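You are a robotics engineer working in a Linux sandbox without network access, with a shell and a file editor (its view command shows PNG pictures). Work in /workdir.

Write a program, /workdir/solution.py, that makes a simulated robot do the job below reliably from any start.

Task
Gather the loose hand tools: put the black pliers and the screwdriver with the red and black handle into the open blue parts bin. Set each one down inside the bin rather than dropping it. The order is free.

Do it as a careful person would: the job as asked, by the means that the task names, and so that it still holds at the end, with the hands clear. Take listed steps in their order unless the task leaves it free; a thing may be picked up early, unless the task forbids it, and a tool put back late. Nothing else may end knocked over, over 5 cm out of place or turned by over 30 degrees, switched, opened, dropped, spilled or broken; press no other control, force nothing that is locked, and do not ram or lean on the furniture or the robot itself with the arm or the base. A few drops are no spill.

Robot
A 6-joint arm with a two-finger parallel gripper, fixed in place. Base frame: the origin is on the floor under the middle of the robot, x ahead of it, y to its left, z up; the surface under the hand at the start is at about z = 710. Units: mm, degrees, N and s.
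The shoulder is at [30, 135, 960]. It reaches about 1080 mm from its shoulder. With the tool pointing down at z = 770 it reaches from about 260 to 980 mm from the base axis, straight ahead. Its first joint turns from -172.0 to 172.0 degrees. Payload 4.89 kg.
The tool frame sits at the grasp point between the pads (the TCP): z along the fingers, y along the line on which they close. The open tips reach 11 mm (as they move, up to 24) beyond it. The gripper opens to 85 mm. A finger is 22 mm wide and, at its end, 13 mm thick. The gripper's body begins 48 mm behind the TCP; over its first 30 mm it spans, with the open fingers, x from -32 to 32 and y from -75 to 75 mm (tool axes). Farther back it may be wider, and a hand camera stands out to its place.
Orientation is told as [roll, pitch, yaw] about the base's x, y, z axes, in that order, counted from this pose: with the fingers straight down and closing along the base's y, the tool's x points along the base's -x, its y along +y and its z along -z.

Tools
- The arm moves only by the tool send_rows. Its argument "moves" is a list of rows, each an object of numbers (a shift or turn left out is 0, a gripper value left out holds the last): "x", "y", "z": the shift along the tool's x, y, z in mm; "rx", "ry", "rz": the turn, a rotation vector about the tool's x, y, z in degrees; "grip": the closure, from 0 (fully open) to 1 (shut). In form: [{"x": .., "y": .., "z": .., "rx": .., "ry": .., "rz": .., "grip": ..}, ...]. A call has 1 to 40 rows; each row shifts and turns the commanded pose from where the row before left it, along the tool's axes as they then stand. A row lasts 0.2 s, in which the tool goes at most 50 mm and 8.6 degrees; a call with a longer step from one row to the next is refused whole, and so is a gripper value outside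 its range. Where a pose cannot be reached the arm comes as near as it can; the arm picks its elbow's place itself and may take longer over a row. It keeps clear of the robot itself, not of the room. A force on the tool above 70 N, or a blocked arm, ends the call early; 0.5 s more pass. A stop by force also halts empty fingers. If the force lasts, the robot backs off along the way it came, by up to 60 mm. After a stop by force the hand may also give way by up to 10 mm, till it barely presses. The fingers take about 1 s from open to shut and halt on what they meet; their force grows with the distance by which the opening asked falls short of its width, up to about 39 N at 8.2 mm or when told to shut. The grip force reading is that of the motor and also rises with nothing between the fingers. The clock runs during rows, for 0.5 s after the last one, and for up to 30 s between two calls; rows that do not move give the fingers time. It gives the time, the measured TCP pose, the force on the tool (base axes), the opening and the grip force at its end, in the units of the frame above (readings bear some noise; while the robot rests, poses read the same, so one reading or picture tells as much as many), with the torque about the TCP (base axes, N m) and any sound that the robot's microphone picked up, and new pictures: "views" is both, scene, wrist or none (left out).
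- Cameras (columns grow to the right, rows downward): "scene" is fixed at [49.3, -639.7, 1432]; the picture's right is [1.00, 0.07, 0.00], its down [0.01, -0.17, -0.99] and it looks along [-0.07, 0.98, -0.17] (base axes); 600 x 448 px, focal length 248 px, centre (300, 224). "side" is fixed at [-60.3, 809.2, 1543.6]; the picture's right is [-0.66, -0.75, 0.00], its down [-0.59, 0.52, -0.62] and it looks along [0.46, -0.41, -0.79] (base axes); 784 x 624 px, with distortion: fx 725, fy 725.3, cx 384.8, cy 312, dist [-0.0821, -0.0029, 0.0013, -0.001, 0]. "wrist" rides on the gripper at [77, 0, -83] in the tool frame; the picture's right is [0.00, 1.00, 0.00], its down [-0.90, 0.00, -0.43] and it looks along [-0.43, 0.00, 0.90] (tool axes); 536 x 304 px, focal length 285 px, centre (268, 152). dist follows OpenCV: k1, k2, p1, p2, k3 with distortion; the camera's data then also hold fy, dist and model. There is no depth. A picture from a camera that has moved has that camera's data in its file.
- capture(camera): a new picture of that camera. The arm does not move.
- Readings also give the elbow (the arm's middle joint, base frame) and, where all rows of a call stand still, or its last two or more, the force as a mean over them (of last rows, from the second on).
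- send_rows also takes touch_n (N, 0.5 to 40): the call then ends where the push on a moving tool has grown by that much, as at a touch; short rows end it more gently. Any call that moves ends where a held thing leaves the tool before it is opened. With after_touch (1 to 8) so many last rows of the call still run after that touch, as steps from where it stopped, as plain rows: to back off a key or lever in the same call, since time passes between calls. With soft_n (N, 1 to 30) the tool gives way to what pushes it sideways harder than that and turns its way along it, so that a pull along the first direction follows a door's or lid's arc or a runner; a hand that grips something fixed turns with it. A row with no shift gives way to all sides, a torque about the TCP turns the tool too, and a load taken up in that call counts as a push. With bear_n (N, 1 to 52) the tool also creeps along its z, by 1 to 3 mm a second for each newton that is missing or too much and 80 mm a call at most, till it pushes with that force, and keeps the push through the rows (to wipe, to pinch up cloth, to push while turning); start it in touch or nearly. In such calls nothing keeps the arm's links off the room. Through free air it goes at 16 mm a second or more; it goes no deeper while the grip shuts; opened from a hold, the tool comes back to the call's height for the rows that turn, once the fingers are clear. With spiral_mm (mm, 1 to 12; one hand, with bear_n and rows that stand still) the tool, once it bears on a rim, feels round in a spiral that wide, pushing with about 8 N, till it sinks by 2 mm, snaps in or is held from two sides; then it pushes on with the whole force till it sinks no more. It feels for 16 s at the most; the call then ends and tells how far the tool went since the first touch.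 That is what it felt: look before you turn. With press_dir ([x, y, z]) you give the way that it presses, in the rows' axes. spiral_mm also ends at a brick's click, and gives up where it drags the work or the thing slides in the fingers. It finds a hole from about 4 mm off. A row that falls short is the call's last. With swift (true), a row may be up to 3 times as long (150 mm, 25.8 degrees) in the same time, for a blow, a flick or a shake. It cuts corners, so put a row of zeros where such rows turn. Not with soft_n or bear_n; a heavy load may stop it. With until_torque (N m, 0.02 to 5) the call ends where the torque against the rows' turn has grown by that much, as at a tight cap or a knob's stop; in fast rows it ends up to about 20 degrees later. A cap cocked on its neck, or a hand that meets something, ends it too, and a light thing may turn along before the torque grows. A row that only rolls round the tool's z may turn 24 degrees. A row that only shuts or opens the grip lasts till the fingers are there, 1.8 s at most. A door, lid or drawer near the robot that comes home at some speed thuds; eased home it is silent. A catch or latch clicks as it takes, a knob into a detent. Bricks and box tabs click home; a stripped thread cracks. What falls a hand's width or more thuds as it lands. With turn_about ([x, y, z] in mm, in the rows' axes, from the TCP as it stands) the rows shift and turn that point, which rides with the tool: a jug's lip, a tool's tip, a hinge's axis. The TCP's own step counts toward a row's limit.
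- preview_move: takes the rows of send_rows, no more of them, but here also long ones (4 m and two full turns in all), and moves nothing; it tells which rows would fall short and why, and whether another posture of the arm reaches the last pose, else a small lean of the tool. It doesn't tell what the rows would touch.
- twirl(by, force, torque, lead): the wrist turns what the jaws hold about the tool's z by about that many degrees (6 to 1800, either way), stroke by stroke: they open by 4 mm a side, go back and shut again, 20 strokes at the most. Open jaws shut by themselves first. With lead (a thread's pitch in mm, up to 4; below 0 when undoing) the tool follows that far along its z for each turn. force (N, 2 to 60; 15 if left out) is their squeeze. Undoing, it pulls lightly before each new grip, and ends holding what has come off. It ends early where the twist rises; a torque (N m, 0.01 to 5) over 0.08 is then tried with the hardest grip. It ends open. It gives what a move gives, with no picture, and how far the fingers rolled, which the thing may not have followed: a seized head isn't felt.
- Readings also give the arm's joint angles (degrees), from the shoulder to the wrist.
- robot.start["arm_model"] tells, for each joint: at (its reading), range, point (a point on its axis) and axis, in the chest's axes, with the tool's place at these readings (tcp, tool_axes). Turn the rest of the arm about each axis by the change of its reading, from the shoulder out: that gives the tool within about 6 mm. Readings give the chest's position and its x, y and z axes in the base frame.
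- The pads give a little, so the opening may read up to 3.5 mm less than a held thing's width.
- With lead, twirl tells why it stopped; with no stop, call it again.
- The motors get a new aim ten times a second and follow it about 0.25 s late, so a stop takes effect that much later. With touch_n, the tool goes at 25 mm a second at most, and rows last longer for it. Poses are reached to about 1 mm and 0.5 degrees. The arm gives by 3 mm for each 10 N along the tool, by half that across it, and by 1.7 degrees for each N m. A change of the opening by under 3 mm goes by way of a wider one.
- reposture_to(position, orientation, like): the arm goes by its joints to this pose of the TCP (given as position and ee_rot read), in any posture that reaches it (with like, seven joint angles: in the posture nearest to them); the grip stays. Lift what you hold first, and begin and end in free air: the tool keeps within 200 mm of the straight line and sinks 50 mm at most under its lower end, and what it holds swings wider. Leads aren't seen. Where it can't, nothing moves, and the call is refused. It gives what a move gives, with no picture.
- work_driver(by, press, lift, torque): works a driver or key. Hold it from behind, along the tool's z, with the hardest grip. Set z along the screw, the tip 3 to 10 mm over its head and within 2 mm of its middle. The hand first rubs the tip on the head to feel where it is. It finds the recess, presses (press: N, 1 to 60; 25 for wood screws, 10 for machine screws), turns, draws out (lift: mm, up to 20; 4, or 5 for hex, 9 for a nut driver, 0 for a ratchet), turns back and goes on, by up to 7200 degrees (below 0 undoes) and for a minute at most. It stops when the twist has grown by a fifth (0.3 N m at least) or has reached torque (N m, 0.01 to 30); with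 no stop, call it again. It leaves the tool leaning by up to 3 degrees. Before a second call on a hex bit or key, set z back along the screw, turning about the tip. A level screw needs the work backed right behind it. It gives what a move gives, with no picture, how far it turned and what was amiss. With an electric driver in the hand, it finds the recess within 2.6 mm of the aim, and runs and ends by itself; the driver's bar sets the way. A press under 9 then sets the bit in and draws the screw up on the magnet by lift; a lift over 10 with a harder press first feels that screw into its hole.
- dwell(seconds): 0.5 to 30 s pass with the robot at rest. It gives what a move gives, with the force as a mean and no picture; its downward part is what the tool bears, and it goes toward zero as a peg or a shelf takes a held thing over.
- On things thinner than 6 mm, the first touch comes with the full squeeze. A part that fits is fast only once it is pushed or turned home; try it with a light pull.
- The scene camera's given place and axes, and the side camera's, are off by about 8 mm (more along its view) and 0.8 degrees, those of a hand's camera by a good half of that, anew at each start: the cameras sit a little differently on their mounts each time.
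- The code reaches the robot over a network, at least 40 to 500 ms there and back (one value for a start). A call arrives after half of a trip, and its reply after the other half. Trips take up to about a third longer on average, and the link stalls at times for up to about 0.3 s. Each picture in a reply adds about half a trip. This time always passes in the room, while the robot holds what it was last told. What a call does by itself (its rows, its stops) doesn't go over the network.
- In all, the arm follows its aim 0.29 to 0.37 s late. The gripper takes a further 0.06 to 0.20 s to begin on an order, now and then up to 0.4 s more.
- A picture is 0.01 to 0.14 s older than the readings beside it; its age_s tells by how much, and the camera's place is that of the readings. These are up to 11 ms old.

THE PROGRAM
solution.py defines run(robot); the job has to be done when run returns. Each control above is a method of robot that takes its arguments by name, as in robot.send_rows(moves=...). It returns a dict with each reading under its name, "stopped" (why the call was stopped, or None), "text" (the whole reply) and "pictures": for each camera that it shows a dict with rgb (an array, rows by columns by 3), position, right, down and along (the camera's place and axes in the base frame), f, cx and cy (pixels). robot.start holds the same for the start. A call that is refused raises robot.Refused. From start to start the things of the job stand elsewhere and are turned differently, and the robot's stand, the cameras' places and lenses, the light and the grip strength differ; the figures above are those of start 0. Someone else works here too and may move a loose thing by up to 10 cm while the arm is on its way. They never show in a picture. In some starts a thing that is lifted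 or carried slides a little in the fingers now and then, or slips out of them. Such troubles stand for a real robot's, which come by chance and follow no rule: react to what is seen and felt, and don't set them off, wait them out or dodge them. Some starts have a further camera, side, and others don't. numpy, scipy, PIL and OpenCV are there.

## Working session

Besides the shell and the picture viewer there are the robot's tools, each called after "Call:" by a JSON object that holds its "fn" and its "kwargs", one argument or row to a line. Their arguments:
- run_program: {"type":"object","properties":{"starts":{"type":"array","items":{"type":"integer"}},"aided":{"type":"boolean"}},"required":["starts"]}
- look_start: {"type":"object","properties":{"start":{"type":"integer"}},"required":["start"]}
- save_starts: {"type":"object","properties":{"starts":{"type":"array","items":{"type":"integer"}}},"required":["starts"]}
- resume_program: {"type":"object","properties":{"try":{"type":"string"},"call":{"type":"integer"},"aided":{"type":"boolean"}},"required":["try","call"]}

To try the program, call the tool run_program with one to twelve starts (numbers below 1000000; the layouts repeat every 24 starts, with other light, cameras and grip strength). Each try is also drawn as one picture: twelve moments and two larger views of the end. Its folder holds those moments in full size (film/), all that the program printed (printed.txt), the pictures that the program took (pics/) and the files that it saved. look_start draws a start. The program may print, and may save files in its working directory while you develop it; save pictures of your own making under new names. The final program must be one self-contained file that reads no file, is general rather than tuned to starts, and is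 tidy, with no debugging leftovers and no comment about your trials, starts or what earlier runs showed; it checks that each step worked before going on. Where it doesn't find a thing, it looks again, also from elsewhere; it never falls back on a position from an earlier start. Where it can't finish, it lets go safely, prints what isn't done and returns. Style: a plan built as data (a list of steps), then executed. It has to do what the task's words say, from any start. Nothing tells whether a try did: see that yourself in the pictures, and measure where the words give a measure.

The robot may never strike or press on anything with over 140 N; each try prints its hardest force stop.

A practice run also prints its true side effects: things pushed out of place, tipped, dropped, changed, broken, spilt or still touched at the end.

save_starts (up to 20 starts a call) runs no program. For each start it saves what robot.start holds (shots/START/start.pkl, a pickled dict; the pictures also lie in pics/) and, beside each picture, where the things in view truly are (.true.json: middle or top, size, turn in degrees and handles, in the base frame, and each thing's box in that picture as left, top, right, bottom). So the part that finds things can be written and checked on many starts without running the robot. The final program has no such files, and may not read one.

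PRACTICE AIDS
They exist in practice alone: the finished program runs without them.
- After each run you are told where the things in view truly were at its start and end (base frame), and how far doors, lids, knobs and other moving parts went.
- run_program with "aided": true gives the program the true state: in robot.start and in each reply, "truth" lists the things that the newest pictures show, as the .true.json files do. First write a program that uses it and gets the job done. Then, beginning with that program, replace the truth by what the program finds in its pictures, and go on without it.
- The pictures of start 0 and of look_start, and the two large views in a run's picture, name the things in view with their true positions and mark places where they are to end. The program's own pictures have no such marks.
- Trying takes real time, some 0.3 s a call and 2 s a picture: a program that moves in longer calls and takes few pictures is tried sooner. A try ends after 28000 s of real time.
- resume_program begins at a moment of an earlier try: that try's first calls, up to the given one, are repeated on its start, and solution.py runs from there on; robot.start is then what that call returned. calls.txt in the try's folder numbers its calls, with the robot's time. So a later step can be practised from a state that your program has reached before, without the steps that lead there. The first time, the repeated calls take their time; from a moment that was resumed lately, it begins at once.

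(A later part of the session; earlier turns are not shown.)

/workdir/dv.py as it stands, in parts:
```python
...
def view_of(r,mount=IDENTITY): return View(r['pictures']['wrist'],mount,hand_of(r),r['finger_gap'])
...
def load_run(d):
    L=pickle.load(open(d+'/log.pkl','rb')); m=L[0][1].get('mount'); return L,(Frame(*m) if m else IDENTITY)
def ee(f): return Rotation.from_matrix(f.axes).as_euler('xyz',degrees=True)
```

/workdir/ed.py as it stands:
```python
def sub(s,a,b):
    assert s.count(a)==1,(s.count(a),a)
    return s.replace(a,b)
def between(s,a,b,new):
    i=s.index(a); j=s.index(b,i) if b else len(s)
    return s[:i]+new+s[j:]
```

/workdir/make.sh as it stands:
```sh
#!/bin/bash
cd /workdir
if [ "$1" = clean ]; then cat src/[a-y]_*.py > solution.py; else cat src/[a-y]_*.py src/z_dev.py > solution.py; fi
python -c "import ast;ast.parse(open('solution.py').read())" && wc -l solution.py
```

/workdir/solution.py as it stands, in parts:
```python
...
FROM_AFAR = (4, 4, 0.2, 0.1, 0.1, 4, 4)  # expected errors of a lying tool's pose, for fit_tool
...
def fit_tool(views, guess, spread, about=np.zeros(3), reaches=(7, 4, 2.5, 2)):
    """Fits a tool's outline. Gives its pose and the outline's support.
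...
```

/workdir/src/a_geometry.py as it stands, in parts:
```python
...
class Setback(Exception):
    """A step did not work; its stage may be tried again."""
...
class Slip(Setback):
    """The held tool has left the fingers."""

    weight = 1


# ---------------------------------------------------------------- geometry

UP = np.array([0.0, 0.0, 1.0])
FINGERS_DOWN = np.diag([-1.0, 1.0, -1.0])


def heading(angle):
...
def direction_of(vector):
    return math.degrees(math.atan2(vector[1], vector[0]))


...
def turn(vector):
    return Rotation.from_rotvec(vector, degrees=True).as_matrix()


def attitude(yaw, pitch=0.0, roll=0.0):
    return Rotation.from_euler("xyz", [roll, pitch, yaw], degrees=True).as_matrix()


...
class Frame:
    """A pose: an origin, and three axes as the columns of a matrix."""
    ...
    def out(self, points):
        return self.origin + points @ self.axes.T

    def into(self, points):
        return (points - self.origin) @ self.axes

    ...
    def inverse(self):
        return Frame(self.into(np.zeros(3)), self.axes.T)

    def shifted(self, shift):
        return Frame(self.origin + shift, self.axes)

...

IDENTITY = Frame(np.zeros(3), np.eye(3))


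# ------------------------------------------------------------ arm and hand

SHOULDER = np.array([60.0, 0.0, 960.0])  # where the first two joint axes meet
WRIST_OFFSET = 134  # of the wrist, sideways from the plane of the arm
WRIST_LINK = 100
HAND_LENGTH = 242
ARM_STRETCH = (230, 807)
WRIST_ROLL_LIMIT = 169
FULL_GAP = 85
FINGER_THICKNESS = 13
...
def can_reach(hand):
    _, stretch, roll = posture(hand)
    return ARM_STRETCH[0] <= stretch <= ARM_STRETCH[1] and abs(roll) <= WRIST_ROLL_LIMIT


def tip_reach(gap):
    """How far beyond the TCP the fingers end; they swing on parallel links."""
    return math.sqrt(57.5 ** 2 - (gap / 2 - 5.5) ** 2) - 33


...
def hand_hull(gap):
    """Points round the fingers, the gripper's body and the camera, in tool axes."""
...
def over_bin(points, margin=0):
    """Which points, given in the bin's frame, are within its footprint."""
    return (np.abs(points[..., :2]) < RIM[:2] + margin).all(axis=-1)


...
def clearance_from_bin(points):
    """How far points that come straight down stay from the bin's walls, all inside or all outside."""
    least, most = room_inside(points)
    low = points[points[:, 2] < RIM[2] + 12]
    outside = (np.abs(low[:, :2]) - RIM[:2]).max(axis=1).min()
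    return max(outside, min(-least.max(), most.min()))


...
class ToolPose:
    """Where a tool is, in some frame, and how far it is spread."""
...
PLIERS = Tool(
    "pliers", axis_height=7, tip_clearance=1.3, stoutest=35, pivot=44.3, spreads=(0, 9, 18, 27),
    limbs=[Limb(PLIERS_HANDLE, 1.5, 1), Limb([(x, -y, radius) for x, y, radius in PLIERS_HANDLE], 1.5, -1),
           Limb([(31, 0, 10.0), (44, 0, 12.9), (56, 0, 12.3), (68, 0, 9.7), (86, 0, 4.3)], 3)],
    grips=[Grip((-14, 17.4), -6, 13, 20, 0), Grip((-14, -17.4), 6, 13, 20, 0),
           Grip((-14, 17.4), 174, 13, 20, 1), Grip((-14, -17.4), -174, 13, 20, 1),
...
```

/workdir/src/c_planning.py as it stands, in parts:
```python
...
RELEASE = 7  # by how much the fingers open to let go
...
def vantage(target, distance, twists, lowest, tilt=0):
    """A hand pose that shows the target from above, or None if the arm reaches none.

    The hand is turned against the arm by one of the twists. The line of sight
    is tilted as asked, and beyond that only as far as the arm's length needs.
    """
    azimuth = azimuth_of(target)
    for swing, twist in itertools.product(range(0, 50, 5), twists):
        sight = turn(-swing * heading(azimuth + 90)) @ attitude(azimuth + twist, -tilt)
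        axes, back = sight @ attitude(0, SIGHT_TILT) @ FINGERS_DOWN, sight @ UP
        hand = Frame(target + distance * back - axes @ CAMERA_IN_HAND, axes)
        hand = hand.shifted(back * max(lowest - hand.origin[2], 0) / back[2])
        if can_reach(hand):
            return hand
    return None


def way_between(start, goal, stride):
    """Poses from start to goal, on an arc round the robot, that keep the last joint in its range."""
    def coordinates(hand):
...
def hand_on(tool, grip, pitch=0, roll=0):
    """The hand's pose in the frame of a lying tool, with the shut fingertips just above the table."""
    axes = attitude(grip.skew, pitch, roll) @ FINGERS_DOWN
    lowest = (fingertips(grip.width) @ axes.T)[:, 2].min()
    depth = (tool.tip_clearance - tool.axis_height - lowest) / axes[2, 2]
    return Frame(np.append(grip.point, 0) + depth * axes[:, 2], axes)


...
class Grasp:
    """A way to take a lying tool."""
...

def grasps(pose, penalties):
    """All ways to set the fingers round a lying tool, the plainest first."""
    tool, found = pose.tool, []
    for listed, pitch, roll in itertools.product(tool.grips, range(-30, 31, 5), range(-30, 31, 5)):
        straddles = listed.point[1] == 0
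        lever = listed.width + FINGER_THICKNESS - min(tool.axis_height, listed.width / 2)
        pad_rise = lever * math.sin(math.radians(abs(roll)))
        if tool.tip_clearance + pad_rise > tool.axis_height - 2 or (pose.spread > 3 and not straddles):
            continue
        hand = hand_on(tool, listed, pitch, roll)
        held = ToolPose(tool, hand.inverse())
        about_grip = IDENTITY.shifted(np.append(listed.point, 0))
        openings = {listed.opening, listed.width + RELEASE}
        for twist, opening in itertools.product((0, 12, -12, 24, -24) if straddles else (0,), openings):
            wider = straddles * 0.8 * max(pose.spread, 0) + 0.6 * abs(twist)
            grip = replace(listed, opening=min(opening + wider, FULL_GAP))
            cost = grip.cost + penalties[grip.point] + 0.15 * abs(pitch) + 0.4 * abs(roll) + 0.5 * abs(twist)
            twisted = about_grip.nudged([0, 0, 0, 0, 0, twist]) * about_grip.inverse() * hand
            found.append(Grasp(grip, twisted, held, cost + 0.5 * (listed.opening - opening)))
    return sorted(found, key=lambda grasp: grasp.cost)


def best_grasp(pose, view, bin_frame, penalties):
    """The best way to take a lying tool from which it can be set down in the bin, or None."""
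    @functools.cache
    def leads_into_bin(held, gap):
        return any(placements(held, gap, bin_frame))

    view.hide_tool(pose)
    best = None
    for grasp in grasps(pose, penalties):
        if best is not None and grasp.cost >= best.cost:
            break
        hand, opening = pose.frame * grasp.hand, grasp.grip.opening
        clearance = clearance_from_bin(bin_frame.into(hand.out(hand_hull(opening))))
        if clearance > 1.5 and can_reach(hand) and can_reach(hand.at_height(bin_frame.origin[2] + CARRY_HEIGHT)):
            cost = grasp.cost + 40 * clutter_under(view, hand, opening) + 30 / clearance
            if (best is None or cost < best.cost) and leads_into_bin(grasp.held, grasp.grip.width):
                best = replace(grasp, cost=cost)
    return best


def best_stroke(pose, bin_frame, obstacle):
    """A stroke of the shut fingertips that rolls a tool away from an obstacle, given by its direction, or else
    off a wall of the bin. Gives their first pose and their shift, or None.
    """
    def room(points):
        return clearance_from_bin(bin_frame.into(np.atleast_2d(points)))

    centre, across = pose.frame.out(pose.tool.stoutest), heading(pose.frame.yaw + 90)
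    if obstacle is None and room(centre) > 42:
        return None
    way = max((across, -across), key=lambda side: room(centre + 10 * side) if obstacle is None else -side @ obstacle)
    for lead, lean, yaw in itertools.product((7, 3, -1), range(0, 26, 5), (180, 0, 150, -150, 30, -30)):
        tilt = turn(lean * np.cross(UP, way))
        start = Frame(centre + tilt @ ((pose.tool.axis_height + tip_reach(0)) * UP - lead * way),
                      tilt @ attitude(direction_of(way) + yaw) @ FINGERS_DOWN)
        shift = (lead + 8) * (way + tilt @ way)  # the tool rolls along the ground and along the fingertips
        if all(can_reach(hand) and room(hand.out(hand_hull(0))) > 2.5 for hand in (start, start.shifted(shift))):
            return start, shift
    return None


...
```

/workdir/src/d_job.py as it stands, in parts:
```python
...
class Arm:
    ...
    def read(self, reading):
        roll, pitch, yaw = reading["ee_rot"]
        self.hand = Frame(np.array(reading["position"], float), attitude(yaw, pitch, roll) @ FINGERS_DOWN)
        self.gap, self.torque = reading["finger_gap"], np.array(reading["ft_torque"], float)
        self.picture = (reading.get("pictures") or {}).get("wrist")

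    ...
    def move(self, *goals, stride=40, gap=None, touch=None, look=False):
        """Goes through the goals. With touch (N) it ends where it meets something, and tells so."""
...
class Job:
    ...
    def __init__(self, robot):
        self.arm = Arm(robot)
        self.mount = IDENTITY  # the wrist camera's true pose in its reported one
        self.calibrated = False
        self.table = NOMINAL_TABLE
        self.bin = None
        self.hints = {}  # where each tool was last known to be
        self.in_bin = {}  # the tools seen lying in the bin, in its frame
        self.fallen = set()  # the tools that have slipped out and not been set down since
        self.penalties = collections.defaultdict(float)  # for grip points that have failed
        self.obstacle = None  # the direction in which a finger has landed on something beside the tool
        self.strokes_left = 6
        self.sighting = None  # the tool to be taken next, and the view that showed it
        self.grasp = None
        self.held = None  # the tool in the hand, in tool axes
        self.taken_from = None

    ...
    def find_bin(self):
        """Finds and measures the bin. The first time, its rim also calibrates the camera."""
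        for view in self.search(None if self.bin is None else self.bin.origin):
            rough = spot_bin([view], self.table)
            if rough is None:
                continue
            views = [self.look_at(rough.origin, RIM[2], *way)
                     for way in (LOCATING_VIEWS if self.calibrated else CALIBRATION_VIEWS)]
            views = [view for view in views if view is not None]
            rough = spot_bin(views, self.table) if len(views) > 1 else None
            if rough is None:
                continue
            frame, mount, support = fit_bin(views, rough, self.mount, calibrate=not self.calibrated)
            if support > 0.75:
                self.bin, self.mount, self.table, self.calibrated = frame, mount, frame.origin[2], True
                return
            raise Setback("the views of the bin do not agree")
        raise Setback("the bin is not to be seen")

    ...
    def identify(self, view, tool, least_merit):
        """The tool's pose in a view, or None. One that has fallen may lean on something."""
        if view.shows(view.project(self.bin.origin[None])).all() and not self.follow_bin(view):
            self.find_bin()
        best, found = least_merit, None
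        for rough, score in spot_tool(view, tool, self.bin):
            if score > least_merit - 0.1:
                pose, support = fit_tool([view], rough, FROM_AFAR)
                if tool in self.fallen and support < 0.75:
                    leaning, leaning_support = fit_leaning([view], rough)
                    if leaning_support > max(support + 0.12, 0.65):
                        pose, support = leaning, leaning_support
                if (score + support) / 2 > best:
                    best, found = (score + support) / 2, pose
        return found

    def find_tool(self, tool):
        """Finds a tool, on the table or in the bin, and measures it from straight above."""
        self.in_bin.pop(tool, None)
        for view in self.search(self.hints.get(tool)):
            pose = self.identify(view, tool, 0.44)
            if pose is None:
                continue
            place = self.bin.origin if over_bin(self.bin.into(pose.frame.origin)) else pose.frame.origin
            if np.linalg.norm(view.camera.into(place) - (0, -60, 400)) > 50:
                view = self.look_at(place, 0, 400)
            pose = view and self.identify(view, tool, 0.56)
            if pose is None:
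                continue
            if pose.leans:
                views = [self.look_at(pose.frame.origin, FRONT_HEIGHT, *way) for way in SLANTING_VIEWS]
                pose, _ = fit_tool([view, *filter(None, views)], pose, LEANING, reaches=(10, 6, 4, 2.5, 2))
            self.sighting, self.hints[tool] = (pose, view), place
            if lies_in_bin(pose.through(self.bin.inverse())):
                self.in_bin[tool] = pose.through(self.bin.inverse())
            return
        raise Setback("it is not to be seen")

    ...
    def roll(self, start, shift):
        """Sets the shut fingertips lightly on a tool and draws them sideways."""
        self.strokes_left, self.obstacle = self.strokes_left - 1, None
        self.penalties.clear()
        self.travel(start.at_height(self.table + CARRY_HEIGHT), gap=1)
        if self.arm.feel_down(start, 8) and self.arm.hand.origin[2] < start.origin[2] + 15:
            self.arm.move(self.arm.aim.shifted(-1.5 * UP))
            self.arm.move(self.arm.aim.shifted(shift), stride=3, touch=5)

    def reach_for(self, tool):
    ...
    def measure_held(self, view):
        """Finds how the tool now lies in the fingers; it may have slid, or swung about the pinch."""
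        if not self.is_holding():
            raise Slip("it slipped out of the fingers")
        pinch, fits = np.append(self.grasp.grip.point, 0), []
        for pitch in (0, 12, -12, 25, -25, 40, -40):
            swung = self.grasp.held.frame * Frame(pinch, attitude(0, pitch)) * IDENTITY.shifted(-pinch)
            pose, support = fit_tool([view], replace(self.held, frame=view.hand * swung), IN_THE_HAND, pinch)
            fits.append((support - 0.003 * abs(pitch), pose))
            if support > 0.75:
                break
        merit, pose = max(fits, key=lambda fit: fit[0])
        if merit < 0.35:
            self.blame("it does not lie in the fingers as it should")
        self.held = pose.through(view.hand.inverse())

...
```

```bash
cd /workdir && cp -r src src_bak_1450 && cat > /tmp/e.py <<'EOF'
import sys; sys.path.insert(0,'/workdir')
from ed import *
p='src/a_geometry.py'; s=open(p).read()
s=sub(s,'''    weight = 1

''','''    weight = 1


class Missing(Setback):
    """A search of the whole table has not shown a thing."""

    weight = 6

''')
s=sub(s,'''ARM_STRETCH = (230, 807)
''','''ARM_STRETCH = (230, 807)
TABLE_REACH = 1000  # how far from the shoulder the fingers can take a thing off the table
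''')
open(p,'w').write(s)

p='src/c_planning.py'; s=open(p).read()
s=sub(s,'''        hand = hand.shifted(back * max(lowest - hand.origin[2], 0) / back[2])
''','''        level = min(hand.origin[2], hand.out(hand_hull(FULL_GAP))[:, 2].min() + tip_reach(0))
        hand = hand.shifted(back * max(lowest - level, 0) / back[2])
''')
s=between(s,'''    for lead, lean, yaw in itertools.product((7, 3, -1)''','''    return None


@dataclass(frozen=True, eq=False)
class Placement''','''    for length, lead, lean, yaw in itertools.product((34, 24), (7, 3), range(0, 26, 5), (180, 0, 150, -150, 30, -30)):
        tilt = turn(lean * np.cross(UP, way))
        start = Frame(centre + tilt @ ((pose.tool.axis_height + tip_reach(0)) * UP - lead * way),
                      tilt @ attitude(direction_of(way) + yaw) @ FINGERS_DOWN)
        end = start.shifted(length * way)
        if all(can_reach(hand) and room(hand.out(hand_hull(0))) > 2.5 for hand in (start, end)):
            return start, length * way
''')
open(p,'w').write(s)

p='src/d_job.py'; s=open(p).read()
s=sub(s,'self.strokes_left = 6','self.strokes_left = 4')
s=sub(s,'''            self.arm.move(self.arm.aim.shifted(-1.5 * UP))
            self.arm.move(self.arm.aim.shifted(shift), stride=3, touch=5)
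''','''            self.arm.move(self.arm.aim.shifted(-4 * UP))
            self.arm.move(self.arm.aim.shifted(shift), stride=3)
''')
s=sub(s,'''            if score > least_merit - 0.1:
                pose, support = fit_tool([view], rough, FROM_AFAR)
                if tool in self.fallen and support < 0.75:
''','''            if score > least_merit - 0.1 and np.linalg.norm((rough.frame.origin - SHOULDER)[:2]) < TABLE_REACH:
                pose, support = fit_tool([view], rough, FROM_AFAR)
                if tool in self.fallen and support < 0.75 and over_bin(self.bin.into(rough.frame.origin), 60):
''')
s=sub(s,'One that has fallen may lean on something.','One that has fallen may lean on the bin.')
s=sub(s,'raise Setback("it is not to be seen")','raise Missing("it is not to be seen")')
s=sub(s,'raise Setback("the bin is not to be seen")','raise Missing("the bin is not to be seen")')
open(p,'w').write(s)
EOF
python /tmp/e.py && ./make.sh && cat fault2.py >> solution.py && cat t18.py && grep -n "no way\|RECOVER\|INJECT" runs/020_start91/trace.txt | head -30; ls runs | tail -20
```

```text
1394 solution.py
from dv import *
for a in sys.argv[1:]:
    d,k=a.split(':'); L,m=load_run('runs/'+d); k=int(k)
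    while not L[k][1].get('pictures'): k-=1
    r=L[k][1]; b=next(b for b in (true_bin(q) for _,q in L[k::-1]) if b is not None)
    for tool in TOOLS:
        t=truth(r,tool.name); v=view_of(r,m)
        if t is None or t['centre'][2]<737: continue
        q,u=max((fit_leaning([v],rough) for rough,sc in spot_tool(v,tool,b)[:2]),key=lambda f:f[1])
        t0=time.time(); g=best_grasp(q,v,b,collections.defaultdict(float))
        print(a,tool.name,b.into(q.frame.origin),ee(b.inverse()*q.frame),g and (g.grip.point,g.grip.opening,ee(g.hand*Frame(np.zeros(3),FINGERS_DOWN)),round(g.cost)),round(time.time()-t0))
40:INJECT pliers lean True
41:RECOVER <run_path>.Slip: injected
82:RECOVER <run_path>.Setback: the hand has no way to take it
106:RECOVER <run_path>.Setback: the hand has no way to take it
146:RECOVER <run_path>.Setback: the hand has no way to take it
170:RECOVER <run_path>.Setback: the hand has no way to take it
194:RECOVER <run_path>.Setback: the hand has no way to take it
234:RECOVER <run_path>.Setback: the hand has no way to take it
258:RECOVER <run_path>.Setback: the hand has no way to take it
282:RECOVER <run_path>.Setback: the hand has no way to take it
306:RECOVER <run_path>.Setback: the hand has no way to take it
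346:RECOVER <run_path>.Setback: the hand has no way to take it
370:RECOVER <run_path>.Setback: the hand has no way to take it
394:RECOVER <run_path>.Setback: the hand has no way to take it
428:INJECT screwdriver marker True
429:RECOVER <run_path>.Slip: injected
474:INJECT screwdriver wall True
475:RECOVER <run_path>.Slip: injected
651:RECOVER <run_path>.Slip: it slipped out of the fingers
705:INJECT screwdriver lean True
706:RECOVER <run_path>.Slip: injected
016_start78
016_start79
016_start81
017_start82
017_start83
017_start84
017_start85
018_start84
018_start85
018_start86
018_start87
019_start86
019_start87
019_start88
019_start89
020_start86
020_start87
020_start90
020_start91
021_start86
```

```bash
cd /workdir && sed -n 40,110p runs/020_start91/trace.txt | cut -c1-260; cat dv.py; cat t13.py
```

```text
INJECT pliers lean True
RECOVER <run_path>.Slip: injected
25 find_tool/search/look_at/travel 93.5 err [0.4, 0.8, -1.0] [318.3, 546.6, 1008.9] [-0.3, 17.0, 64.3] F [1.0, -0.4, -0.2] Tq [0.0, -0.01, -0.02] gap 84.8 0.1 j -10.5 PIC  
      fit_bin [321.9, 583.4, 709.9] [0.0, 0.0, -103.0] mount [-4.4, -1.7, -10.0] [0.2, -0.0, -0.7] sup 0.91 ov 0.92 (0.1s)
      spot_tool pliers [307.0, 541.0] 80 sp 9 sc 0.89;  [298.0, 529.0] -120 sp 0 sc 0.42;  [292.0, 454.0] -100 sp 9 sc 0.40; (1.1s)
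      fit_tool pliers [305.6, 539.3, 721.0] [-0.0, 0.0, 81.0] sp 8.5 sup 0.71 inhand [72.6, 9.7, -278.8] [-4.7, -16.3, 17.3] (0.3s)
      fit_tool pliers [305.8, 539.8, 745.2] [-2.3, 18.6, 80.9] sp 4.7 sup 0.95 inhand [66.0, 9.6, -255.5] [-6.8, 2.2, 15.7] (0.5s)
      fit_tool pliers [305.8, 539.7, 739.2] [0.3, 15.3, 80.9] sp 5.4 sup 0.95 inhand [67.8, 9.6, -261.3] [-4.2, -1.1, 16.0] (0.4s)
      fit_tool pliers [305.8, 539.3, 753.1] [-1.6, 23.0, 80.8] sp 3.9 sup 0.95 inhand [63.3, 9.4, -248.1] [-6.1, 6.6, 15.3] (0.3s)
      fit_tool pliers [305.1, 534.0, 749.7] [-0.7, -18.7, 80.9] sp 7.4 sup 0.75 inhand [59.5, 7.7, -252.8] [-6.2, -35.0, 19.1] (0.5s)
      fit_tool pliers [305.8, 539.1, 757.0] [-1.7, 24.7, 80.8] sp 3.4 sup 0.94 inhand [62.0, 9.4, -244.4] [-6.2, 8.3, 15.2] (0.6s)
      fit_tool pliers [304.8, 532.1, 761.6] [-1.3, -24.0, 81.0] sp 6.8 sup 0.73 inhand [54.2, 7.2, -242.0] [-7.2, -40.2, 19.9] (0.5s)
      fit_tool pliers [296.8, 526.3, 720.9] [-0.0, -0.0, -120.6] sp 0.2 sup 0.28 inhand [57.8, 12.1, -283.4] [-1.8, 16.9, 174.8] (0.3s)
      fit_tool pliers [291.0, 518.1, 734.6] [2.5, 13.6, -116.3] sp -9.0 sup 0.31 inhand [44.3, 13.7, -273.2] [2.0, 30.6, 179.1] (0.6s)
      fit_tool pliers [294.7, 528.2, 733.1] [-0.6, -13.6, -115.9] sp -8.9 sup 0.30 inhand [55.0, 14.8, -271.5] [-0.9, 3.4, 179.8] (0.7s)
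      fit_tool pliers [293.6, 519.7, 748.2] [0.2, 36.7, -115.5] sp -8.3 sup 0.32 inhand [42.8, 11.9, -259.5] [-0.2, 53.7, 179.9] (0.5s)
      fit_tool pliers [295.6, 527.0, 750.4] [-2.0, -24.6, -115.1] sp -8.8 sup 0.33 inhand [49.3, 13.2, -255.2] [-2.1, -7.6, -179.4] (0.4s)
      fit_tool pliers [293.3, 516.8, 762.4] [1.2, 41.1, -115.7] sp -8.4 sup 0.33 inhand [36.0, 10.9, -246.7] [0.6, 58.1, 179.5] (0.6s)
      fit_tool pliers [296.4, 526.3, 765.8] [-3.0, -32.0, -115.4] sp -9.2 sup 0.30 inhand [44.5, 12.2, -240.6] [-3.2, -15.0, -179.6] (0.4s)
      fit_tool pliers [290.1, 449.4, 717.0] [-0.0, 0.0, -100.5] sp 7.3 sup 0.25 inhand [-10.1, -15.2, -308.5] [4.3, 16.5, -164.2] (0.4s)
      fit_tool pliers [289.1, 443.5, 744.5] [0.3, 13.3, -100.5] sp 5.0 sup 0.34 inhand [-23.6, -16.9, -283.8] [5.0, 29.7, -163.1] (0.5s)
      fit_tool pliers [289.6, 443.3, 747.4] [-0.7, -5.1, -100.2] sp 6.6 sup 0.35 inhand [-24.4, -17.5, -281.0] [3.6, 11.3, -164.3] (0.4s)
      fit_tool pliers [290.0, 444.2, 757.3] [0.7, 21.7, -99.7] sp 3.4 sup 0.34 inhand [-26.4, -17.5, -271.3] [6.2, 38.0, -161.3] (0.5s)
      fit_tool pliers [290.5, 447.3, 766.7] [-1.2, -12.7, -100.1] sp 5.3 sup 0.39 inhand [-26.3, -16.6, -261.4] [3.0, 3.8, -164.8] (0.5s)
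      fit_tool pliers [290.6, 446.7, 764.8] [0.5, 29.9, -99.5] sp 2.4 sup 0.35 inhand [-26.2, -17.0, -263.3] [6.8, 46.1, -159.9] (0.6s)
      fit_tool pliers [291.3, 451.6, 783.5] [0.9, -20.9, -99.8] sp 4.3 sup 0.43 inhand [-27.2, -15.6, -244.1] [5.2, -4.4, -165.1] (0.4s)
26 find_tool/look_at/travel 106.7 err [-0.0, 0.2, -1.6] [341.2, 627.9, 1008.7] [-0.3, 16.9, 65.2] F [0.3, 0.6, -0.3] Tq [0.01, -0.02, -0.02] gap 84.8 0.1 j -9.1 PIC  
      fit_bin [321.9, 583.4, 709.9] [0.0, 0.0, -103.0] mount [-4.4, -1.7, -10.0] [0.2, -0.0, -0.7] sup 0.92 ov 0.93 (0.1s)
      spot_tool pliers [302.0, 529.0] 80 sp 9 sc 0.86;  [296.0, 523.0] -120 sp 0 sc 0.42;  [287.0, 439.0] -100 sp 9 sc 0.39; (1.2s)
      fit_tool pliers [304.4, 533.7, 721.0] [-0.0, 0.0, 81.1] sp 8.2 sup 0.74 inhand [-12.9, -4.5, -304.6] [-4.5, -16.3, 16.5] (0.2s)
      fit_tool pliers [305.2, 536.1, 747.4] [-2.1, 14.3, 80.7] sp 5.1 sup 0.91 inhand [-18.3, -4.4, -278.6] [-6.3, -2.1, 15.0] (0.4s)
      fit_tool pliers [305.0, 535.3, 747.3] [-3.4, 8.8, 80.7] sp 5.5 sup 0.89 inhand [-19.0, -4.5, -279.0] [-7.6, -7.6, 15.4] (0.4s)
      fit_tool pliers [305.5, 538.1, 752.5] [-5.1, 19.8, 80.9] sp 4.3 sup 0.93 inhand [-17.8, -3.8, -273.2] [-9.3, 3.4, 14.8] (0.6s)
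      fit_tool pliers [305.2, 533.6, 755.2] [-1.3, -2.2, 80.2] sp 5.8 sup 0.80 inhand [-22.6, -5.4, -271.8] [-5.6, -18.6, 15.7] (0.6s)
      fit_tool pliers [305.8, 539.9, 758.5] [-7.7, 24.6, 81.0] sp 3.7 sup 0.92 inhand [-17.9, -3.4, -267.0] [-12.0, 8.2, 14.5] (0.5s)
      fit_tool pliers [305.6, 533.1, 767.0] [-2.3, -10.2, 79.7] sp 5.5 sup 0.72 inhand [-26.4, -6.1, -260.7] [-6.7, -26.6, 15.9] (0.4s)
27 find_tool/look_at/travel 113.2 err [-0.5, 1.1, -1.5] [301.4, 532.0, 1009.3] [-0.3, 3.2, 65.3] F [-0.3, -0.4, -0.2] Tq [0.02, 0.01, 0.02] gap 84.8 0.1 j -12.5 PIC  
28 find_tool/look_at/travel 117.4 err [0.6, 1.8, -0.8] [228.2, 615.6, 1010.2] [0.0, 31.2, 135.2] F [0.2, -0.7, -0.2] Tq [0.01, 0.02, 0.0] gap 84.8 0.1 j -58.7 PIC  
29 find_tool/look_at/travel 123.9 err [-0.2, 1.7, 0.3] [413.8, 530.0, 1011.2] [-0.1, 30.8, -4.7] F [-1.3, 0.6, -0.1] Tq [0.0, 0.05, -0.01] gap 84.8 0.0 j 36.9 PIC  
      fit_tool pliers [305.7, 539.4, 756.7] [0.4, 23.8, 80.9] sp 3.5 sup 0.90 inhand [37.1, 1.0, -274.1] [-32.0, 18.0, 73.7] (1.7s)
      best_grasp None (0.1s)
      best_stroke None (0.0s)
RECOVER <run_path>.Setback: the hand has no way to take it
30 find_tool/search/look_at/travel 130.0 err [0.6, 1.3, -0.4] [342.6, 628.4, 1010.0] [-0.2, 17.1, 65.5] F [0.2, 0.1, -0.2] Tq [0.02, 0.03, 0.0] gap 84.8 0.0 j -9.4 PIC  
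      fit_bin [321.9, 583.4, 709.9] [0.0, 0.0, -103.0] mount [-4.4, -1.7, -10.0] [0.2, -0.0, -0.7] sup 0.93 ov 0.93 (0.1s)
      spot_tool pliers [303.0, 531.0] 80 sp 9 sc 0.89;  [297.0, 516.0] -125 sp 9 sc 0.42;  [297.0, 507.0] -65 sp 27 sc 0.40; (1.1s)
      fit_tool pliers [304.2, 534.1, 721.0] [-0.0, 0.0, 80.9] sp 8.1 sup 0.75 inhand [-12.3, -3.1, -306.1] [-4.5, -16.5, 16.0] (0.4s)
      fit_tool pliers [297.2, 514.1, 720.9] [-0.0, 0.0, -125.7] sp 11.1 sup 0.28 inhand [-32.4, -5.0, -312.5] [-3.6, 16.7, 168.2] (0.4s)
      fit_tool pliers [295.1, 512.5, 738.6] [-0.8, 11.7, -122.8] sp 4.5 sup 0.34 inhand [-39.8, -3.8, -296.2] [-3.8, 28.6, 170.6] (0.4s)
      fit_tool pliers [296.0, 514.5, 740.1] [-1.7, -9.0, -121.9] sp 4.5 sup 0.34 inhand [-38.1, -3.8, -294.1] [-4.1, 7.9, 172.6] (0.4s)
      fit_tool pliers [299.3, 515.6, 746.4] [-1.2, 28.2, -129.0] sp 11.7 sup 0.30 inhand [-37.8, -6.4, -287.4] [-7.4, 44.5, 161.7] (0.4s)
      fit_tool pliers [295.9, 517.3, 753.2] [-2.0, -20.9, -120.2] sp -0.0 sup 0.34 inhand [-39.7, -2.6, -280.9] [-3.9, -3.9, 174.6] (0.4s)
      fit_tool pliers [299.6, 516.5, 757.8] [1.6, 32.4, -128.9] sp 10.7 sup 0.31 inhand [-40.2, -6.3, -276.2] [-5.0, 48.7, 161.2] (0.5s)
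      fit_tool pliers [297.2, 520.1, 767.0] [-3.0, -29.2, -120.4] sp -0.7 sup 0.32 inhand [-40.7, -2.7, -266.7] [-5.0, -12.2, 174.7] (0.6s)
      fit_tool pliers [298.5, 508.7, 720.9] [0.0, 0.0, -65.0] sp 26.2 sup 0.25 inhand [-36.5, -8.4, -313.7] [13.0, 11.2, -129.3] (0.4s)
      fit_tool pliers [297.5, 513.4, 738.8] [4.9, 18.7, -63.6] sp 29.4 sup 0.30 inhand [-38.1, -5.6, -295.5] [19.9, 29.0, -123.0] (0.5s)
      fit_tool pliers [303.4, 513.7, 744.1] [3.9, -9.2, -73.0] sp 12.8 sup 0.32 inhand [-37.1, -10.9, -289.7] [15.0, 3.8, -139.1] (0.6s)
      fit_tool pliers [299.3, 513.5, 753.9] [3.3, 25.6, -64.9] sp 25.1 sup 0.36 inhand [-41.8, -7.3, -280.8] [19.2, 36.0, -122.2] (0.6s)
      fit_tool pliers [303.9, 516.2, 752.1] [5.4, -22.2, -70.9] sp 12.7 sup 0.30 inhand [-37.1, -10.3, -281.3] [17.1, -9.3, -139.7] (0.6s)
      fit_tool pliers [300.2, 509.0, 763.8] [-4.3, 32.8, -64.0] sp 25.3 sup 0.35 inhand [-48.2, -10.0, -272.5] [13.5, 42.6, -118.6] (0.5s)
      fit_tool pliers [304.6, 517.0, 764.4] [4.5, -33.0, -68.0] sp 11.7 sup 0.32 inhand [-39.7, -10.6, -269.2] [17.5, -20.4, -139.5] (0.5s)
      fit_bin [321.9, 583.4, 709.9] [0.0, 0.0, -103.0] mount [-4.4, -1.7, -10.0] [0.2, -0.0, -0.7] sup 0.93 ov 0.93 (0.1s)
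      spot_tool pliers [303.0, 531.0] 80 sp 9 sc 0.89;  [297.0, 516.0] -125 sp 9 sc 0.42;  [297.0, 507.0] -65 sp 27 sc 0.40; (1.2s)
      fit_tool pliers [304.2, 534.1, 721.0] [-0.0, 0.0, 80.9] sp 8.1 sup 0.75 inhand [-12.3, -3.1, -306.1] [-4.5, -16.5, 16.0] (0.4s)
      best_grasp None (0.1s)
      best_stroke None (0.0s)
RECOVER <run_path>.Setback: the hand has no way to take it
31 find_tool/search/look_at/travel 141.9 err [0.7, 1.3, -0.2] [342.6, 628.4, 1010.1] [-0.2, 17.1, 65.5] F [0.4, -0.3, -0.6] Tq [0.0, -0.01, -0.02] gap 84.8 0.1 j -9.4 PIC  
      fit_bin [322.0, 583.4, 709.9] [0.0, 0.0, -103.0] mount [-4.4, -1.7, -10.0] [0.2, -0.0, -0.7] sup 0.92 ov 0.93 (0.0s)
      spot_tool pliers [303.0, 531.0] 80 sp 9 sc 0.89;  [294.0, 519.0] -120 sp 0 sc 0.42;  [336.0, 477.0] 100 sp 9 sc 0.40; (1.1s)
      fit_tool pliers [304.1, 534.0, 721.0] [-0.0, 0.0, 81.1] sp 8.1 sup 0.75 inhand [-12.4, -3.1, -306.3] [-4.5, -16.5, 16.2] (0.4s)
import os; os.environ["OMP_NUM_THREADS"]=os.environ["OPENBLAS_NUM_THREADS"]="1"
import pickle,glob,sys,json,time,os
import numpy as np, cv2
from mont import mont
for f in sorted(glob.glob('/workdir/src/[a-y]_*.py')): exec(compile(open(f).read(),f,'exec'))
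def hand_of(r):
    roll,pitch,yaw=r['ee_rot']; return Frame(np.array(r['position'],float),attitude(yaw,pitch,roll)@FINGERS_DOWN)
def view_of(r,mount=IDENTITY): return View(r['pictures']['wrist'],mount,hand_of(r),r['finger_gap'])
def truth(r,name):
    for t in r.get('truth',[]):
        if name in t['name']: return t
def true_pose(r,tool):
    t=truth(r,tool.name)
    if t is None: return None
    c=np.array(t['centre'],float)
    if tool is PLIERS:
        y=t['yaw']+180; return ToolPose(tool,Frame(c-6.3*heading(y+90),attitude(y)))
    return ToolPose(tool,Frame(c,attitude(t['yaw'])))
def true_bin(r):
    t=next((t for t in r.get('truth',[]) if 'bin' in t['name'] and 'top' in t),None)
    if t is None: return None
    return Frame(np.array(t['top'],float)-4*UP,attitude(t['yaw']-90))
def show(r,v,poses=(),bins=(),s=2):
    a=(255*(r['pictures']['wrist']['rgb']/255.)**.6).astype(np.uint8)
    a[v.open==0,1]+=25
    a=cv2.resize(a,None,fx=s,fy=s,interpolation=cv2.INTER_CUBIC)
    def dots(P,c):
        for u in v.project(P): cv2.circle(a,tuple(np.round(u*s+(s-1)/2).astype(int).tolist()),1,c,-1)
    for b in bins: dots(b.out(RIM_POINTS),(255,255,0))
    for p in poses:
        dots(p.outline(v.camera.origin)[0],(0,255,0))
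    return a
np.set_printoptions(precision=1,suppress=True,linewidth=200)
def load_run(d):
    L=pickle.load(open(d+'/log.pkl','rb')); m=L[0][1].get('mount'); return L,(Frame(*m) if m else IDENTITY)
def ee(f): return Rotation.from_matrix(f.axes).as_euler('xyz',degrees=True)
from dv import *
# t13.py run:k ... plain pictures
ims=[];lab=[]
for a in sys.argv[1:]:
    d,k=a.split(':'); L,m=load_run('runs/'+d); k=int(k)
    while not L[k][1].get('pictures'): k-=1
    r=L[k][1]; v=view_of(r,m)
    print(d,k,[(t['name'][6:9],t.get('centre'),t.get('yaw'),t.get('tilt')) for t in r['truth'] if t['name'] in('black pliers','cross screwdriver')])
    ims.append(cv2.resize(show(r,v),None,fx=.7,fy=.7,interpolation=cv2.INTER_AREA));lab.append(f'{d[4:]}:{k}')
mont(ims,2,'v/m.png',lab)
```

```bash
cd /workdir && cat > /tmp/t.py <<'EOF'
import sys; sys.path.insert(0,'/workdir')
from dv import *
L,m=load_run('runs/020_start91'); r=L[26][1]; v=view_of(r,m)
b=Frame(np.array([321.9,583.4,709.9]),attitude(-103))
print([t for t in r['truth'] if 'pliers' in t['name']])
for sp in (0,3.5):
    q=ToolPose(PLIERS,Frame(np.array([305.7,539.4,756.7]),attitude(80.9,23.8,0.4)),sp)
    g=best_grasp(q,view_of(r,m),b,collections.defaultdict(float))
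    print(b.into(q.frame.origin),g and (g.grip,ee(g.hand*Frame(np.zeros(3),FINGERS_DOWN)),g.cost))
    best=[]
    for g in grasps(q,collections.defaultdict(float)):
        hand=q.frame*g.hand
        best.append((clearance_from_bin(b.into(hand.out(hand_hull(g.grip.opening)))),can_reach(hand),g.grip.point,g.grip.skew))
    print(sorted(best)[::-1][:5])
EOF
python /tmp/t.py; python t13.py 020_start91:26 020_start91:28
```

```text
[{'name': 'black pliers', 'centre': [297.0, 540.0, 755.0], 'size': [172.0, 38.0, 14.0], 'yaw': -101.0, 'tilt': 25, 'foot_top_z': [712.0, 798.0]}, {'name': 'pliers handle', 'centre': [317.0, 530.0, 757.0], 'moves': 'turns', 'axis': [0.1, 0.41, 0.9], 'pivot': [312.0, 577.0, 736.0], 'now': 3.6, 'shut_open': [0.0, 30.0]}]
[46.5 -5.9 46.8] (Grip(point=(-14, -17.4), skew=6, width=13, opening=20.0, cost=0), array([  0., -10.,   6.]), np.float64(4.572536780636802))
[(np.float64(19.574086200258435), True, (-14, -17.4), -174), (np.float64(19.574086200258407), True, (-14, -17.4), 6), (np.float64(18.89137505311985), True, (-14, -17.4), 6), (np.float64(18.89137505311985), True, (-14, -17.4), -174), (np.float64(18.196348165160998), True, (-14, -17.4), 6)]
[46.5 -5.9 46.8] None
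[(np.float64(1.038351930500184), True, (-4, 0), 180), (np.float64(1.038351930500184), True, (-4, 0), 0), (np.float64(0.4165386974547971), True, (-4, 0), 180), (np.float64(0.4165386974547971), True, (-4, 0), 0), (np.float64(0.39212860588590104), True, (-4, 0), 180)]
020_start91 26 [('pli', [297.0, 540.0, 755.0], -101.0, 25), ('scr', [443.0, 259.0, 725.0], 107.0, 0)]
020_start91 28 [('pli', [297.0, 540.0, 755.0], -101.0, 25), ('scr', [443.0, 259.0, 725.0], 107.0, 0)]
```

View /workdir/v/m.png

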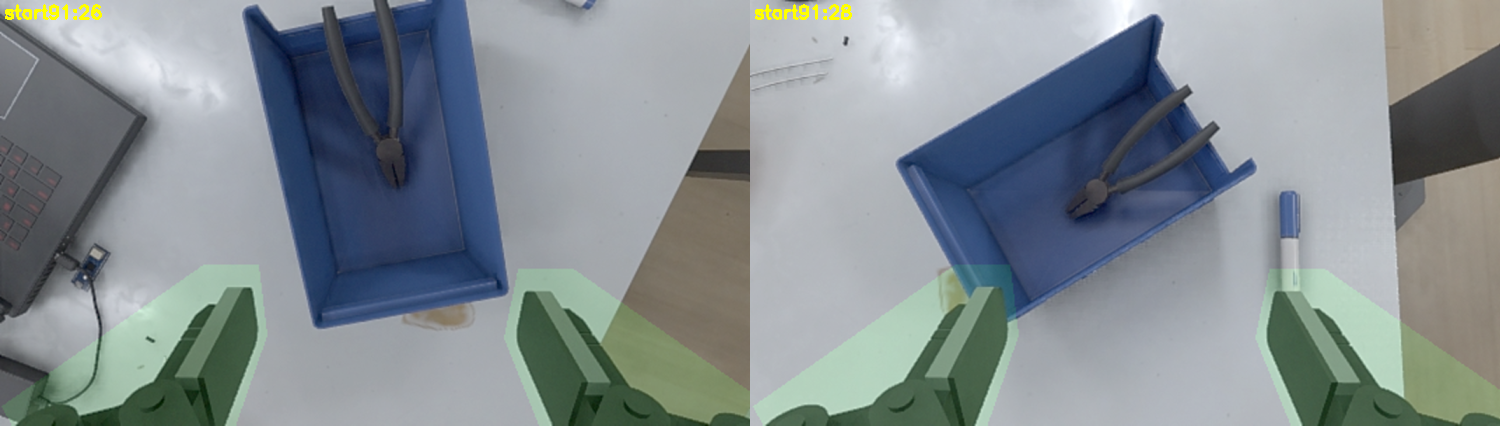

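```bash
cd /workdir && cat > /tmp/e.py <<'EOF'
import sys; sys.path.insert(0,'/workdir')
from ed import *
p='src/a_geometry.py'; s=open(p).read()
s=sub(s,'''IDENTITY = Frame(np.zeros(3), np.eye(3))
''','''IDENTITY = Frame(np.zeros(3), np.eye(3))


def turn_about(point, axes):
    """The motion that turns things to these axes and leaves the point where it is."""
    return Frame(point - axes @ point, axes)
''')
open(p,'w').write(s)

p='src/c_planning.py'; s=open(p).read()
s=between(s,'def grasps(','def best_grasp','''def grasps(pose, penalties):
    """All ways to set the fingers round a lying tool, the plainest first."""
    tool, found = pose.tool, []
    for listed, pitch, roll in itertools.product(tool.grips, range(-30, 31, 5), range(-30, 31, 5)):
        lever = listed.width + FINGER_THICKNESS - min(tool.axis_height, listed.width / 2)
        if tool.tip_clearance + lever * math.sin(math.radians(abs(roll))) > tool.axis_height - 2:
            continue
        side = np.sign(listed.point[1])
        straddles = side == 0
        spread = 0 if straddles or pose.spread < 3 else pose.spread  # a grip round both handles shuts them
        hand = turn_about(tool.pivot, attitude(-side * spread / 2)) * hand_on(tool, listed, pitch, roll)
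        held = ToolPose(tool, hand.inverse(), spread)
        openings = {listed.opening, listed.width + RELEASE}
        for twist, opening in itertools.product((0, 12, -12, 24, -24) if straddles else (0,), openings):
            wider = straddles * 0.8 * max(pose.spread, 0) + 0.6 * abs(twist)
            grip = replace(listed, opening=min(opening + wider, FULL_GAP))
            cost = (grip.cost + penalties[grip.point] + 0.15 * abs(pitch) + 0.4 * abs(roll) + 0.5 * abs(twist)
                    + 3 * spread + 0.5 * (listed.opening - opening))
            found.append(Grasp(grip, turn_about(np.append(grip.point, 0), attitude(twist)) * hand, held, cost))
    return sorted(found, key=lambda grasp: grasp.cost)


''')
open(p,'w').write(s)
p='src/d_job.py'; s=open(p).read()
s=sub(s,'self.grasp.held.frame * Frame(pinch, attitude(0, pitch)) * IDENTITY.shifted(-pinch)','self.grasp.held.frame * turn_about(pinch, attitude(0, pitch))')
open(p,'w').write(s)
EOF
python /tmp/e.py && python /tmp/t.py && ./make.sh && cat fault2.py >> solution.py
```

```text
[{'name': 'black pliers', 'centre': [297.0, 540.0, 755.0], 'size': [172.0, 38.0, 14.0], 'yaw': -101.0, 'tilt': 25, 'foot_top_z': [712.0, 798.0]}, {'name': 'pliers handle', 'centre': [317.0, 530.0, 757.0], 'moves': 'turns', 'axis': [0.1, 0.41, 0.9], 'pivot': [312.0, 577.0, 736.0], 'now': 3.6, 'shut_open': [0.0, 30.0]}]
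[46.5 -5.9 46.8] (Grip(point=(-14, -17.4), skew=6, width=13, opening=np.float64(20.0), cost=0), array([  0., -10.,   6.]), np.float64(4.572536780636802))
[(np.float64(19.574086200258435), True, (-14, -17.4), -174), (np.float64(19.574086200258407), True, (-14, -17.4), 6), (np.float64(18.89137505311985), True, (-14, -17.4), 6), (np.float64(18.89137505311985), True, (-14, -17.4), -174), (np.float64(18.196348165160998), True, (-14, -17.4), 6)]
[46.5 -5.9 46.8] (Grip(point=(-14, -17.4), skew=6, width=13, opening=np.float64(20.0), cost=0), array([-5. ,  0. ,  7.8]), np.float64(14.800831493001326))
[(np.float64(17.3013617124424), True, (-14, -17.4), 6), (np.float64(17.3013617124424), True, (-14, -17.4), -174), (np.float64(16.467463972183538), True, (-14, -17.4), 6), (np.float64(16.467463972183538), True, (-14, -17.4), -174), (np.float64(15.623404296364932), True, (-14, -17.4), 6)]
1399 solution.py
```

Call:
{"fn": "run_program", "kwargs": {
  "starts": [86,87,91,92],
  "aided": true
}}

```text
start 86: the program ran to its end; ended at 583 s after 133 calls; force stops 0; side effects: marker was pushed out of place; picture: runs/022_start86/film.png
truly, at the start (base frame, mm): black pliers middle [642.0, 641.0, 717.0], turned -120.0 degrees; parts bin top [303.0, 732.0, 714.0], turned -16.0 degrees; cross screwdriver middle [408.0, 474.0, 725.0], turned 6.0 degrees; marker pen middle [163.0, 516.0, 719.0], turned -45.0 degrees; parts bin middle [303.0, 732.0, 772.0], turned -16.0 degrees
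truly, at the end (base frame, mm): black pliers middle [281.0, 746.0, 721.0], turned 70.0 degrees; parts bin top [304.0, 732.0, 714.0], turned -16.0 degrees; cross screwdriver middle [327.0, 736.0, 722.0], turned -111.0 degrees; parts bin middle [304.0, 732.0, 772.0], turned -16.0 degrees; pliers handle middle [266.0, 759.0, 721.0], turned to -0.0 degrees (shut 0.0, open 30.0); marker pen middle [161.0, 513.0, 718.0], turned -51.0 degrees
truly, parts that move: pliers handle turns from 0 (shut) to 30 (open) degrees: -0 at the start, -0 to 6.4 on the way, -0 at the end; orange box lid turns from 0 (shut) to 120 (open) degrees: 2 at the start, 2 to 2 on the way, 2 at the end; black laptop lid turns from 0 (shut) to 105 (open) degrees: 107 at the start, 107 to 107 on the way, 107 at the end; space bar slides from 0 (shut) to 2 (open) mm: -0 at the start, -0 to -0 on the way, -0 at the end
INJECT pliers lean True
Trying to put the pair of pliers into the bin: injected.
Trying to put the screwdriver into the bin: it slipped out of the fingers.
INJECT screwdriver wall True
Trying to put the screwdriver into the bin: injected.
Trying to put the screwdriver into the bin: it slipped out of the fingers.
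Trying to put the screwdriver into the bin: the hand did not get where it was sent.
Trying to put the screwdriver into the bin: the hand did not get where it was sent.
Done: pliers set down in the bin.
Done: screwdriver set down in the bin.

start 87: the program ran to its end; ended at 933 s after 210 calls; force stops 0; side effects: none; picture: runs/022_start87/film.png
truly, at the start (base frame, mm): black pliers middle [642.0, 641.0, 717.0], turned -120.0 degrees; parts bin top [240.0, 776.0, 714.0], turned -73.0 degrees; cross screwdriver middle [314.0, 433.0, 725.0], turned 79.0 degrees; marker pen middle [163.0, 516.0, 719.0], turned -45.0 degrees; parts bin middle [240.0, 776.0, 772.0], turned -73.0 degrees
truly, at the end (base frame, mm): black pliers middle [292.0, 754.0, 721.0], turned 43.0 degrees; parts bin top [266.0, 778.0, 714.0], turned -63.0 degrees; cross screwdriver middle [242.0, 793.0, 727.0], turned 49.0 degrees; parts bin middle [266.0, 778.0, 772.0], turned -63.0 degrees; pliers handle middle [285.0, 773.0, 721.0], turned to 0.0 degrees (shut 0.0, open 30.0); marker pen middle [159.0, 508.0, 719.0], turned -32.0 degrees
truly, parts that move: pliers handle turns from 0 (shut) to 30 (open) degrees: -0 at the start, -0 to 0.7 on the way, 0 at the end; black laptop lid turns from 0 (shut) to 105 (open) degrees: 107 at the start, 107 to 107 on the way, 107 at the end; space bar slides from 0 (shut) to 2 (open) mm: -0 at the start, -0 to -0 on the way, -0 at the end; orange box lid turns from 0 (shut) to 120 (open) degrees: 2 at the start, 2 to 2 on the way, 2 at the end
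INJECT pliers lean True
Trying to put the pair of pliers into the bin: injected.
INJECT screwdriver marker True
Trying to put the screwdriver into the bin: injected.
Trying to put the screwdriver into the bin: the fingers did not come down beside it.
Trying to put the screwdriver into the bin: the fingers did not come down beside it.
Trying to put the screwdriver into the bin: the fingers did not come down beside it.
Trying to put the screwdriver into the bin: the fingers did not come down beside it.
INJECT screwdriver wall True
Trying to put the screwdriver into the bin: injected.
INJECT screwdriver lean True
Trying to put the screwdriver into the bin: injected.
Trying to put the screwdriver into the bin: it slipped out of the fingers.
Trying to put the screwdriver into the bin: it slipped out of the fingers.
Done: pliers set down in the bin.
Done: screwdriver set down in the bin.

start 91: the program ran to its end; ended at 757 s after 167 calls; force stops 0; side effects: none; picture: runs/022_start91/film.png
truly, at the start (base frame, mm): black pliers middle [606.0, 605.0, 717.0], turned -120.0 degrees; parts bin top [322.0, 582.0, 714.0], turned -13.0 degrees; cross screwdriver middle [443.0, 259.0, 725.0], turned 107.0 degrees; space bar middle [678.0, 376.0, 731.0], slid to -0.0 (shut 0.0, open 2.0); black laptop middle [718.0, 360.0, 720.0], turned -60.0 degrees; black laptop lid middle [854.0, 439.0, 858.0], turned to 107.0 degrees (shut 0.0, open 105.0); laptop power button middle [864.0, 283.0, 731.0], slid to -0.0 (shut 0.0, open 2.0); laptop charging plug middle [663.0, 545.0, 722.0], turned 117.0 degrees; blue circuit board middle [650.0, 563.0, 714.0], turned 31.0 degrees
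truly, at the end (base frame, mm): black pliers middle [356.0, 581.0, 721.0], turned 96.0 degrees; parts bin top [328.0, 592.0, 714.0], turned -13.0 degrees; cross screwdriver middle [308.0, 586.0, 722.0], turned 97.0 degrees; parts bin middle [328.0, 592.0, 772.0], turned -13.0 degrees; pliers handle middle [337.0, 586.0, 721.0], turned to 0.6 degrees (shut 0.0, open 30.0); marker pen middle [127.0, 481.0, 719.0], turned -45.0 degrees; blue circuit board middle [650.0, 563.0, 714.0], turned 31.0 degrees; laptop charging plug middle [663.0, 545.0, 722.0], turned 117.0 degrees; cut cable tie middle [648.0, 751.0, 711.0]
truly, parts that move: space bar slides from 0 (shut) to 2 (open) mm: -0 at the start, -0 to -0 on the way, -0 at the end; black laptop lid turns from 0 (shut) to 105 (open) degrees: 107 at the start, 107 to 107 on the way, 107 at the end; laptop power button slides from 0 (shut) to 2 (open) mm: -0 at the start, -0 to -0 on the way, -0 at the end; pliers handle turns from 0 (shut) to 30 (open) degrees: -0 at the start, -0 to 3.6 on the way, 0.6 at the end; orange box lid turns from 0 (shut) to 120 (open) degrees: 2 at the start, 2 to 2 on the way, 2 at the end
INJECT pliers lean True
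Trying to put the pair of pliers into the bin: injected.
Trying to put the pair of pliers into the bin: something is in the hand's way.
Trying to put the pair of pliers into the bin: something is in the hand's way.
Trying to put the pair of pliers into the bin: something is in the hand's way.
Trying to put the pair of pliers into the bin: it is no longer where it was seen.
Trying to put the screwdriver into the bin: it is no longer where it was seen.
NO SHOVE
INJECT screwdriver marker True
Trying to put the screwdriver into the bin: injected.
INJECT screwdriver wall True
Trying to put the screwdriver into the bin: injected.
Trying to put the screwdriver into the bin: it slipped out of the fingers.
INJECT screwdriver lean True
Trying to put the screwdriver into the bin: injected.
Done: pliers set down in the bin.
Done: screwdriver set down in the bin.

start 92: the program ran to its end; ended at 807 s after 170 calls; force stops 0; side effects: none; picture: runs/022_start92/film.png
truly, at the start (base frame, mm): black pliers middle [606.0, 676.0, 717.0], turned -120.0 degrees; parts bin top [190.0, 744.0, 714.0], turned -102.0 degrees; cross screwdriver middle [368.0, 394.0, 725.0], turned -77.0 degrees; marker pen middle [127.0, 552.0, 719.0], turned -45.0 degrees; parts bin middle [190.0, 744.0, 772.0], turned -102.0 degrees; pliers handle middle [619.0, 660.0, 717.0], turned to -0.0 degrees (shut 0.0, open 30.0)
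truly, at the end (base frame, mm): black pliers middle [190.0, 766.0, 721.0], turned -34.0 degrees; parts bin top [196.0, 757.0, 714.0], turned -104.0 degrees; cross screwdriver middle [181.0, 739.0, 729.0], turned -34.0 degrees; parts bin middle [196.0, 757.0, 772.0], turned -104.0 degrees; pliers handle middle [207.0, 777.0, 721.0], turned to 0.3 degrees (shut 0.0, open 30.0); marker pen middle [127.0, 552.0, 719.0], turned -45.0 degrees
truly, parts that move: pliers handle turns from 0 (shut) to 30 (open) degrees: -0 at the start, -0 to 6.2 on the way, 0.3 at the end; black laptop lid turns from 0 (shut) to 105 (open) degrees: 107 at the start, 107 to 107 on the way, 107 at the end; space bar slides from 0 (shut) to 2 (open) mm: -0 at the start, -0 to -0 on the way, -0 at the end; orange box lid turns from 0 (shut) to 120 (open) degrees: 2 at the start, 2 to 2 on the way, 2 at the end
INJECT pliers lean True
Trying to put the pair of pliers into the bin: injected.
Trying to put the pair of pliers into the bin: something is in the hand's way.
Trying to put the pair of pliers into the bin: something is in the hand's way.
Trying to put the pair of pliers into the bin: it is no longer where it was seen.
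Trying to put the pair of pliers into the bin: it is no longer where it was seen.
Trying to put the pair of pliers into the bin: it is no longer where it was seen.
Trying to put the screwdriver into the bin: it is no longer where it was seen.
NO SHOVE
INJECT screwdriver marker True
Trying to put the screwdriver into the bin: injected.
INJECT screwdriver wall True
Trying to put the screwdriver into the bin: injected.
Trying to put the screwdriver into the bin: it slipped out of the fingers.
INJECT screwdriver lean True
Trying to put the screwdriver into the bin: injected.
Done: pliers set down in the bin.
Done: screwdriver set down in the bin.
```

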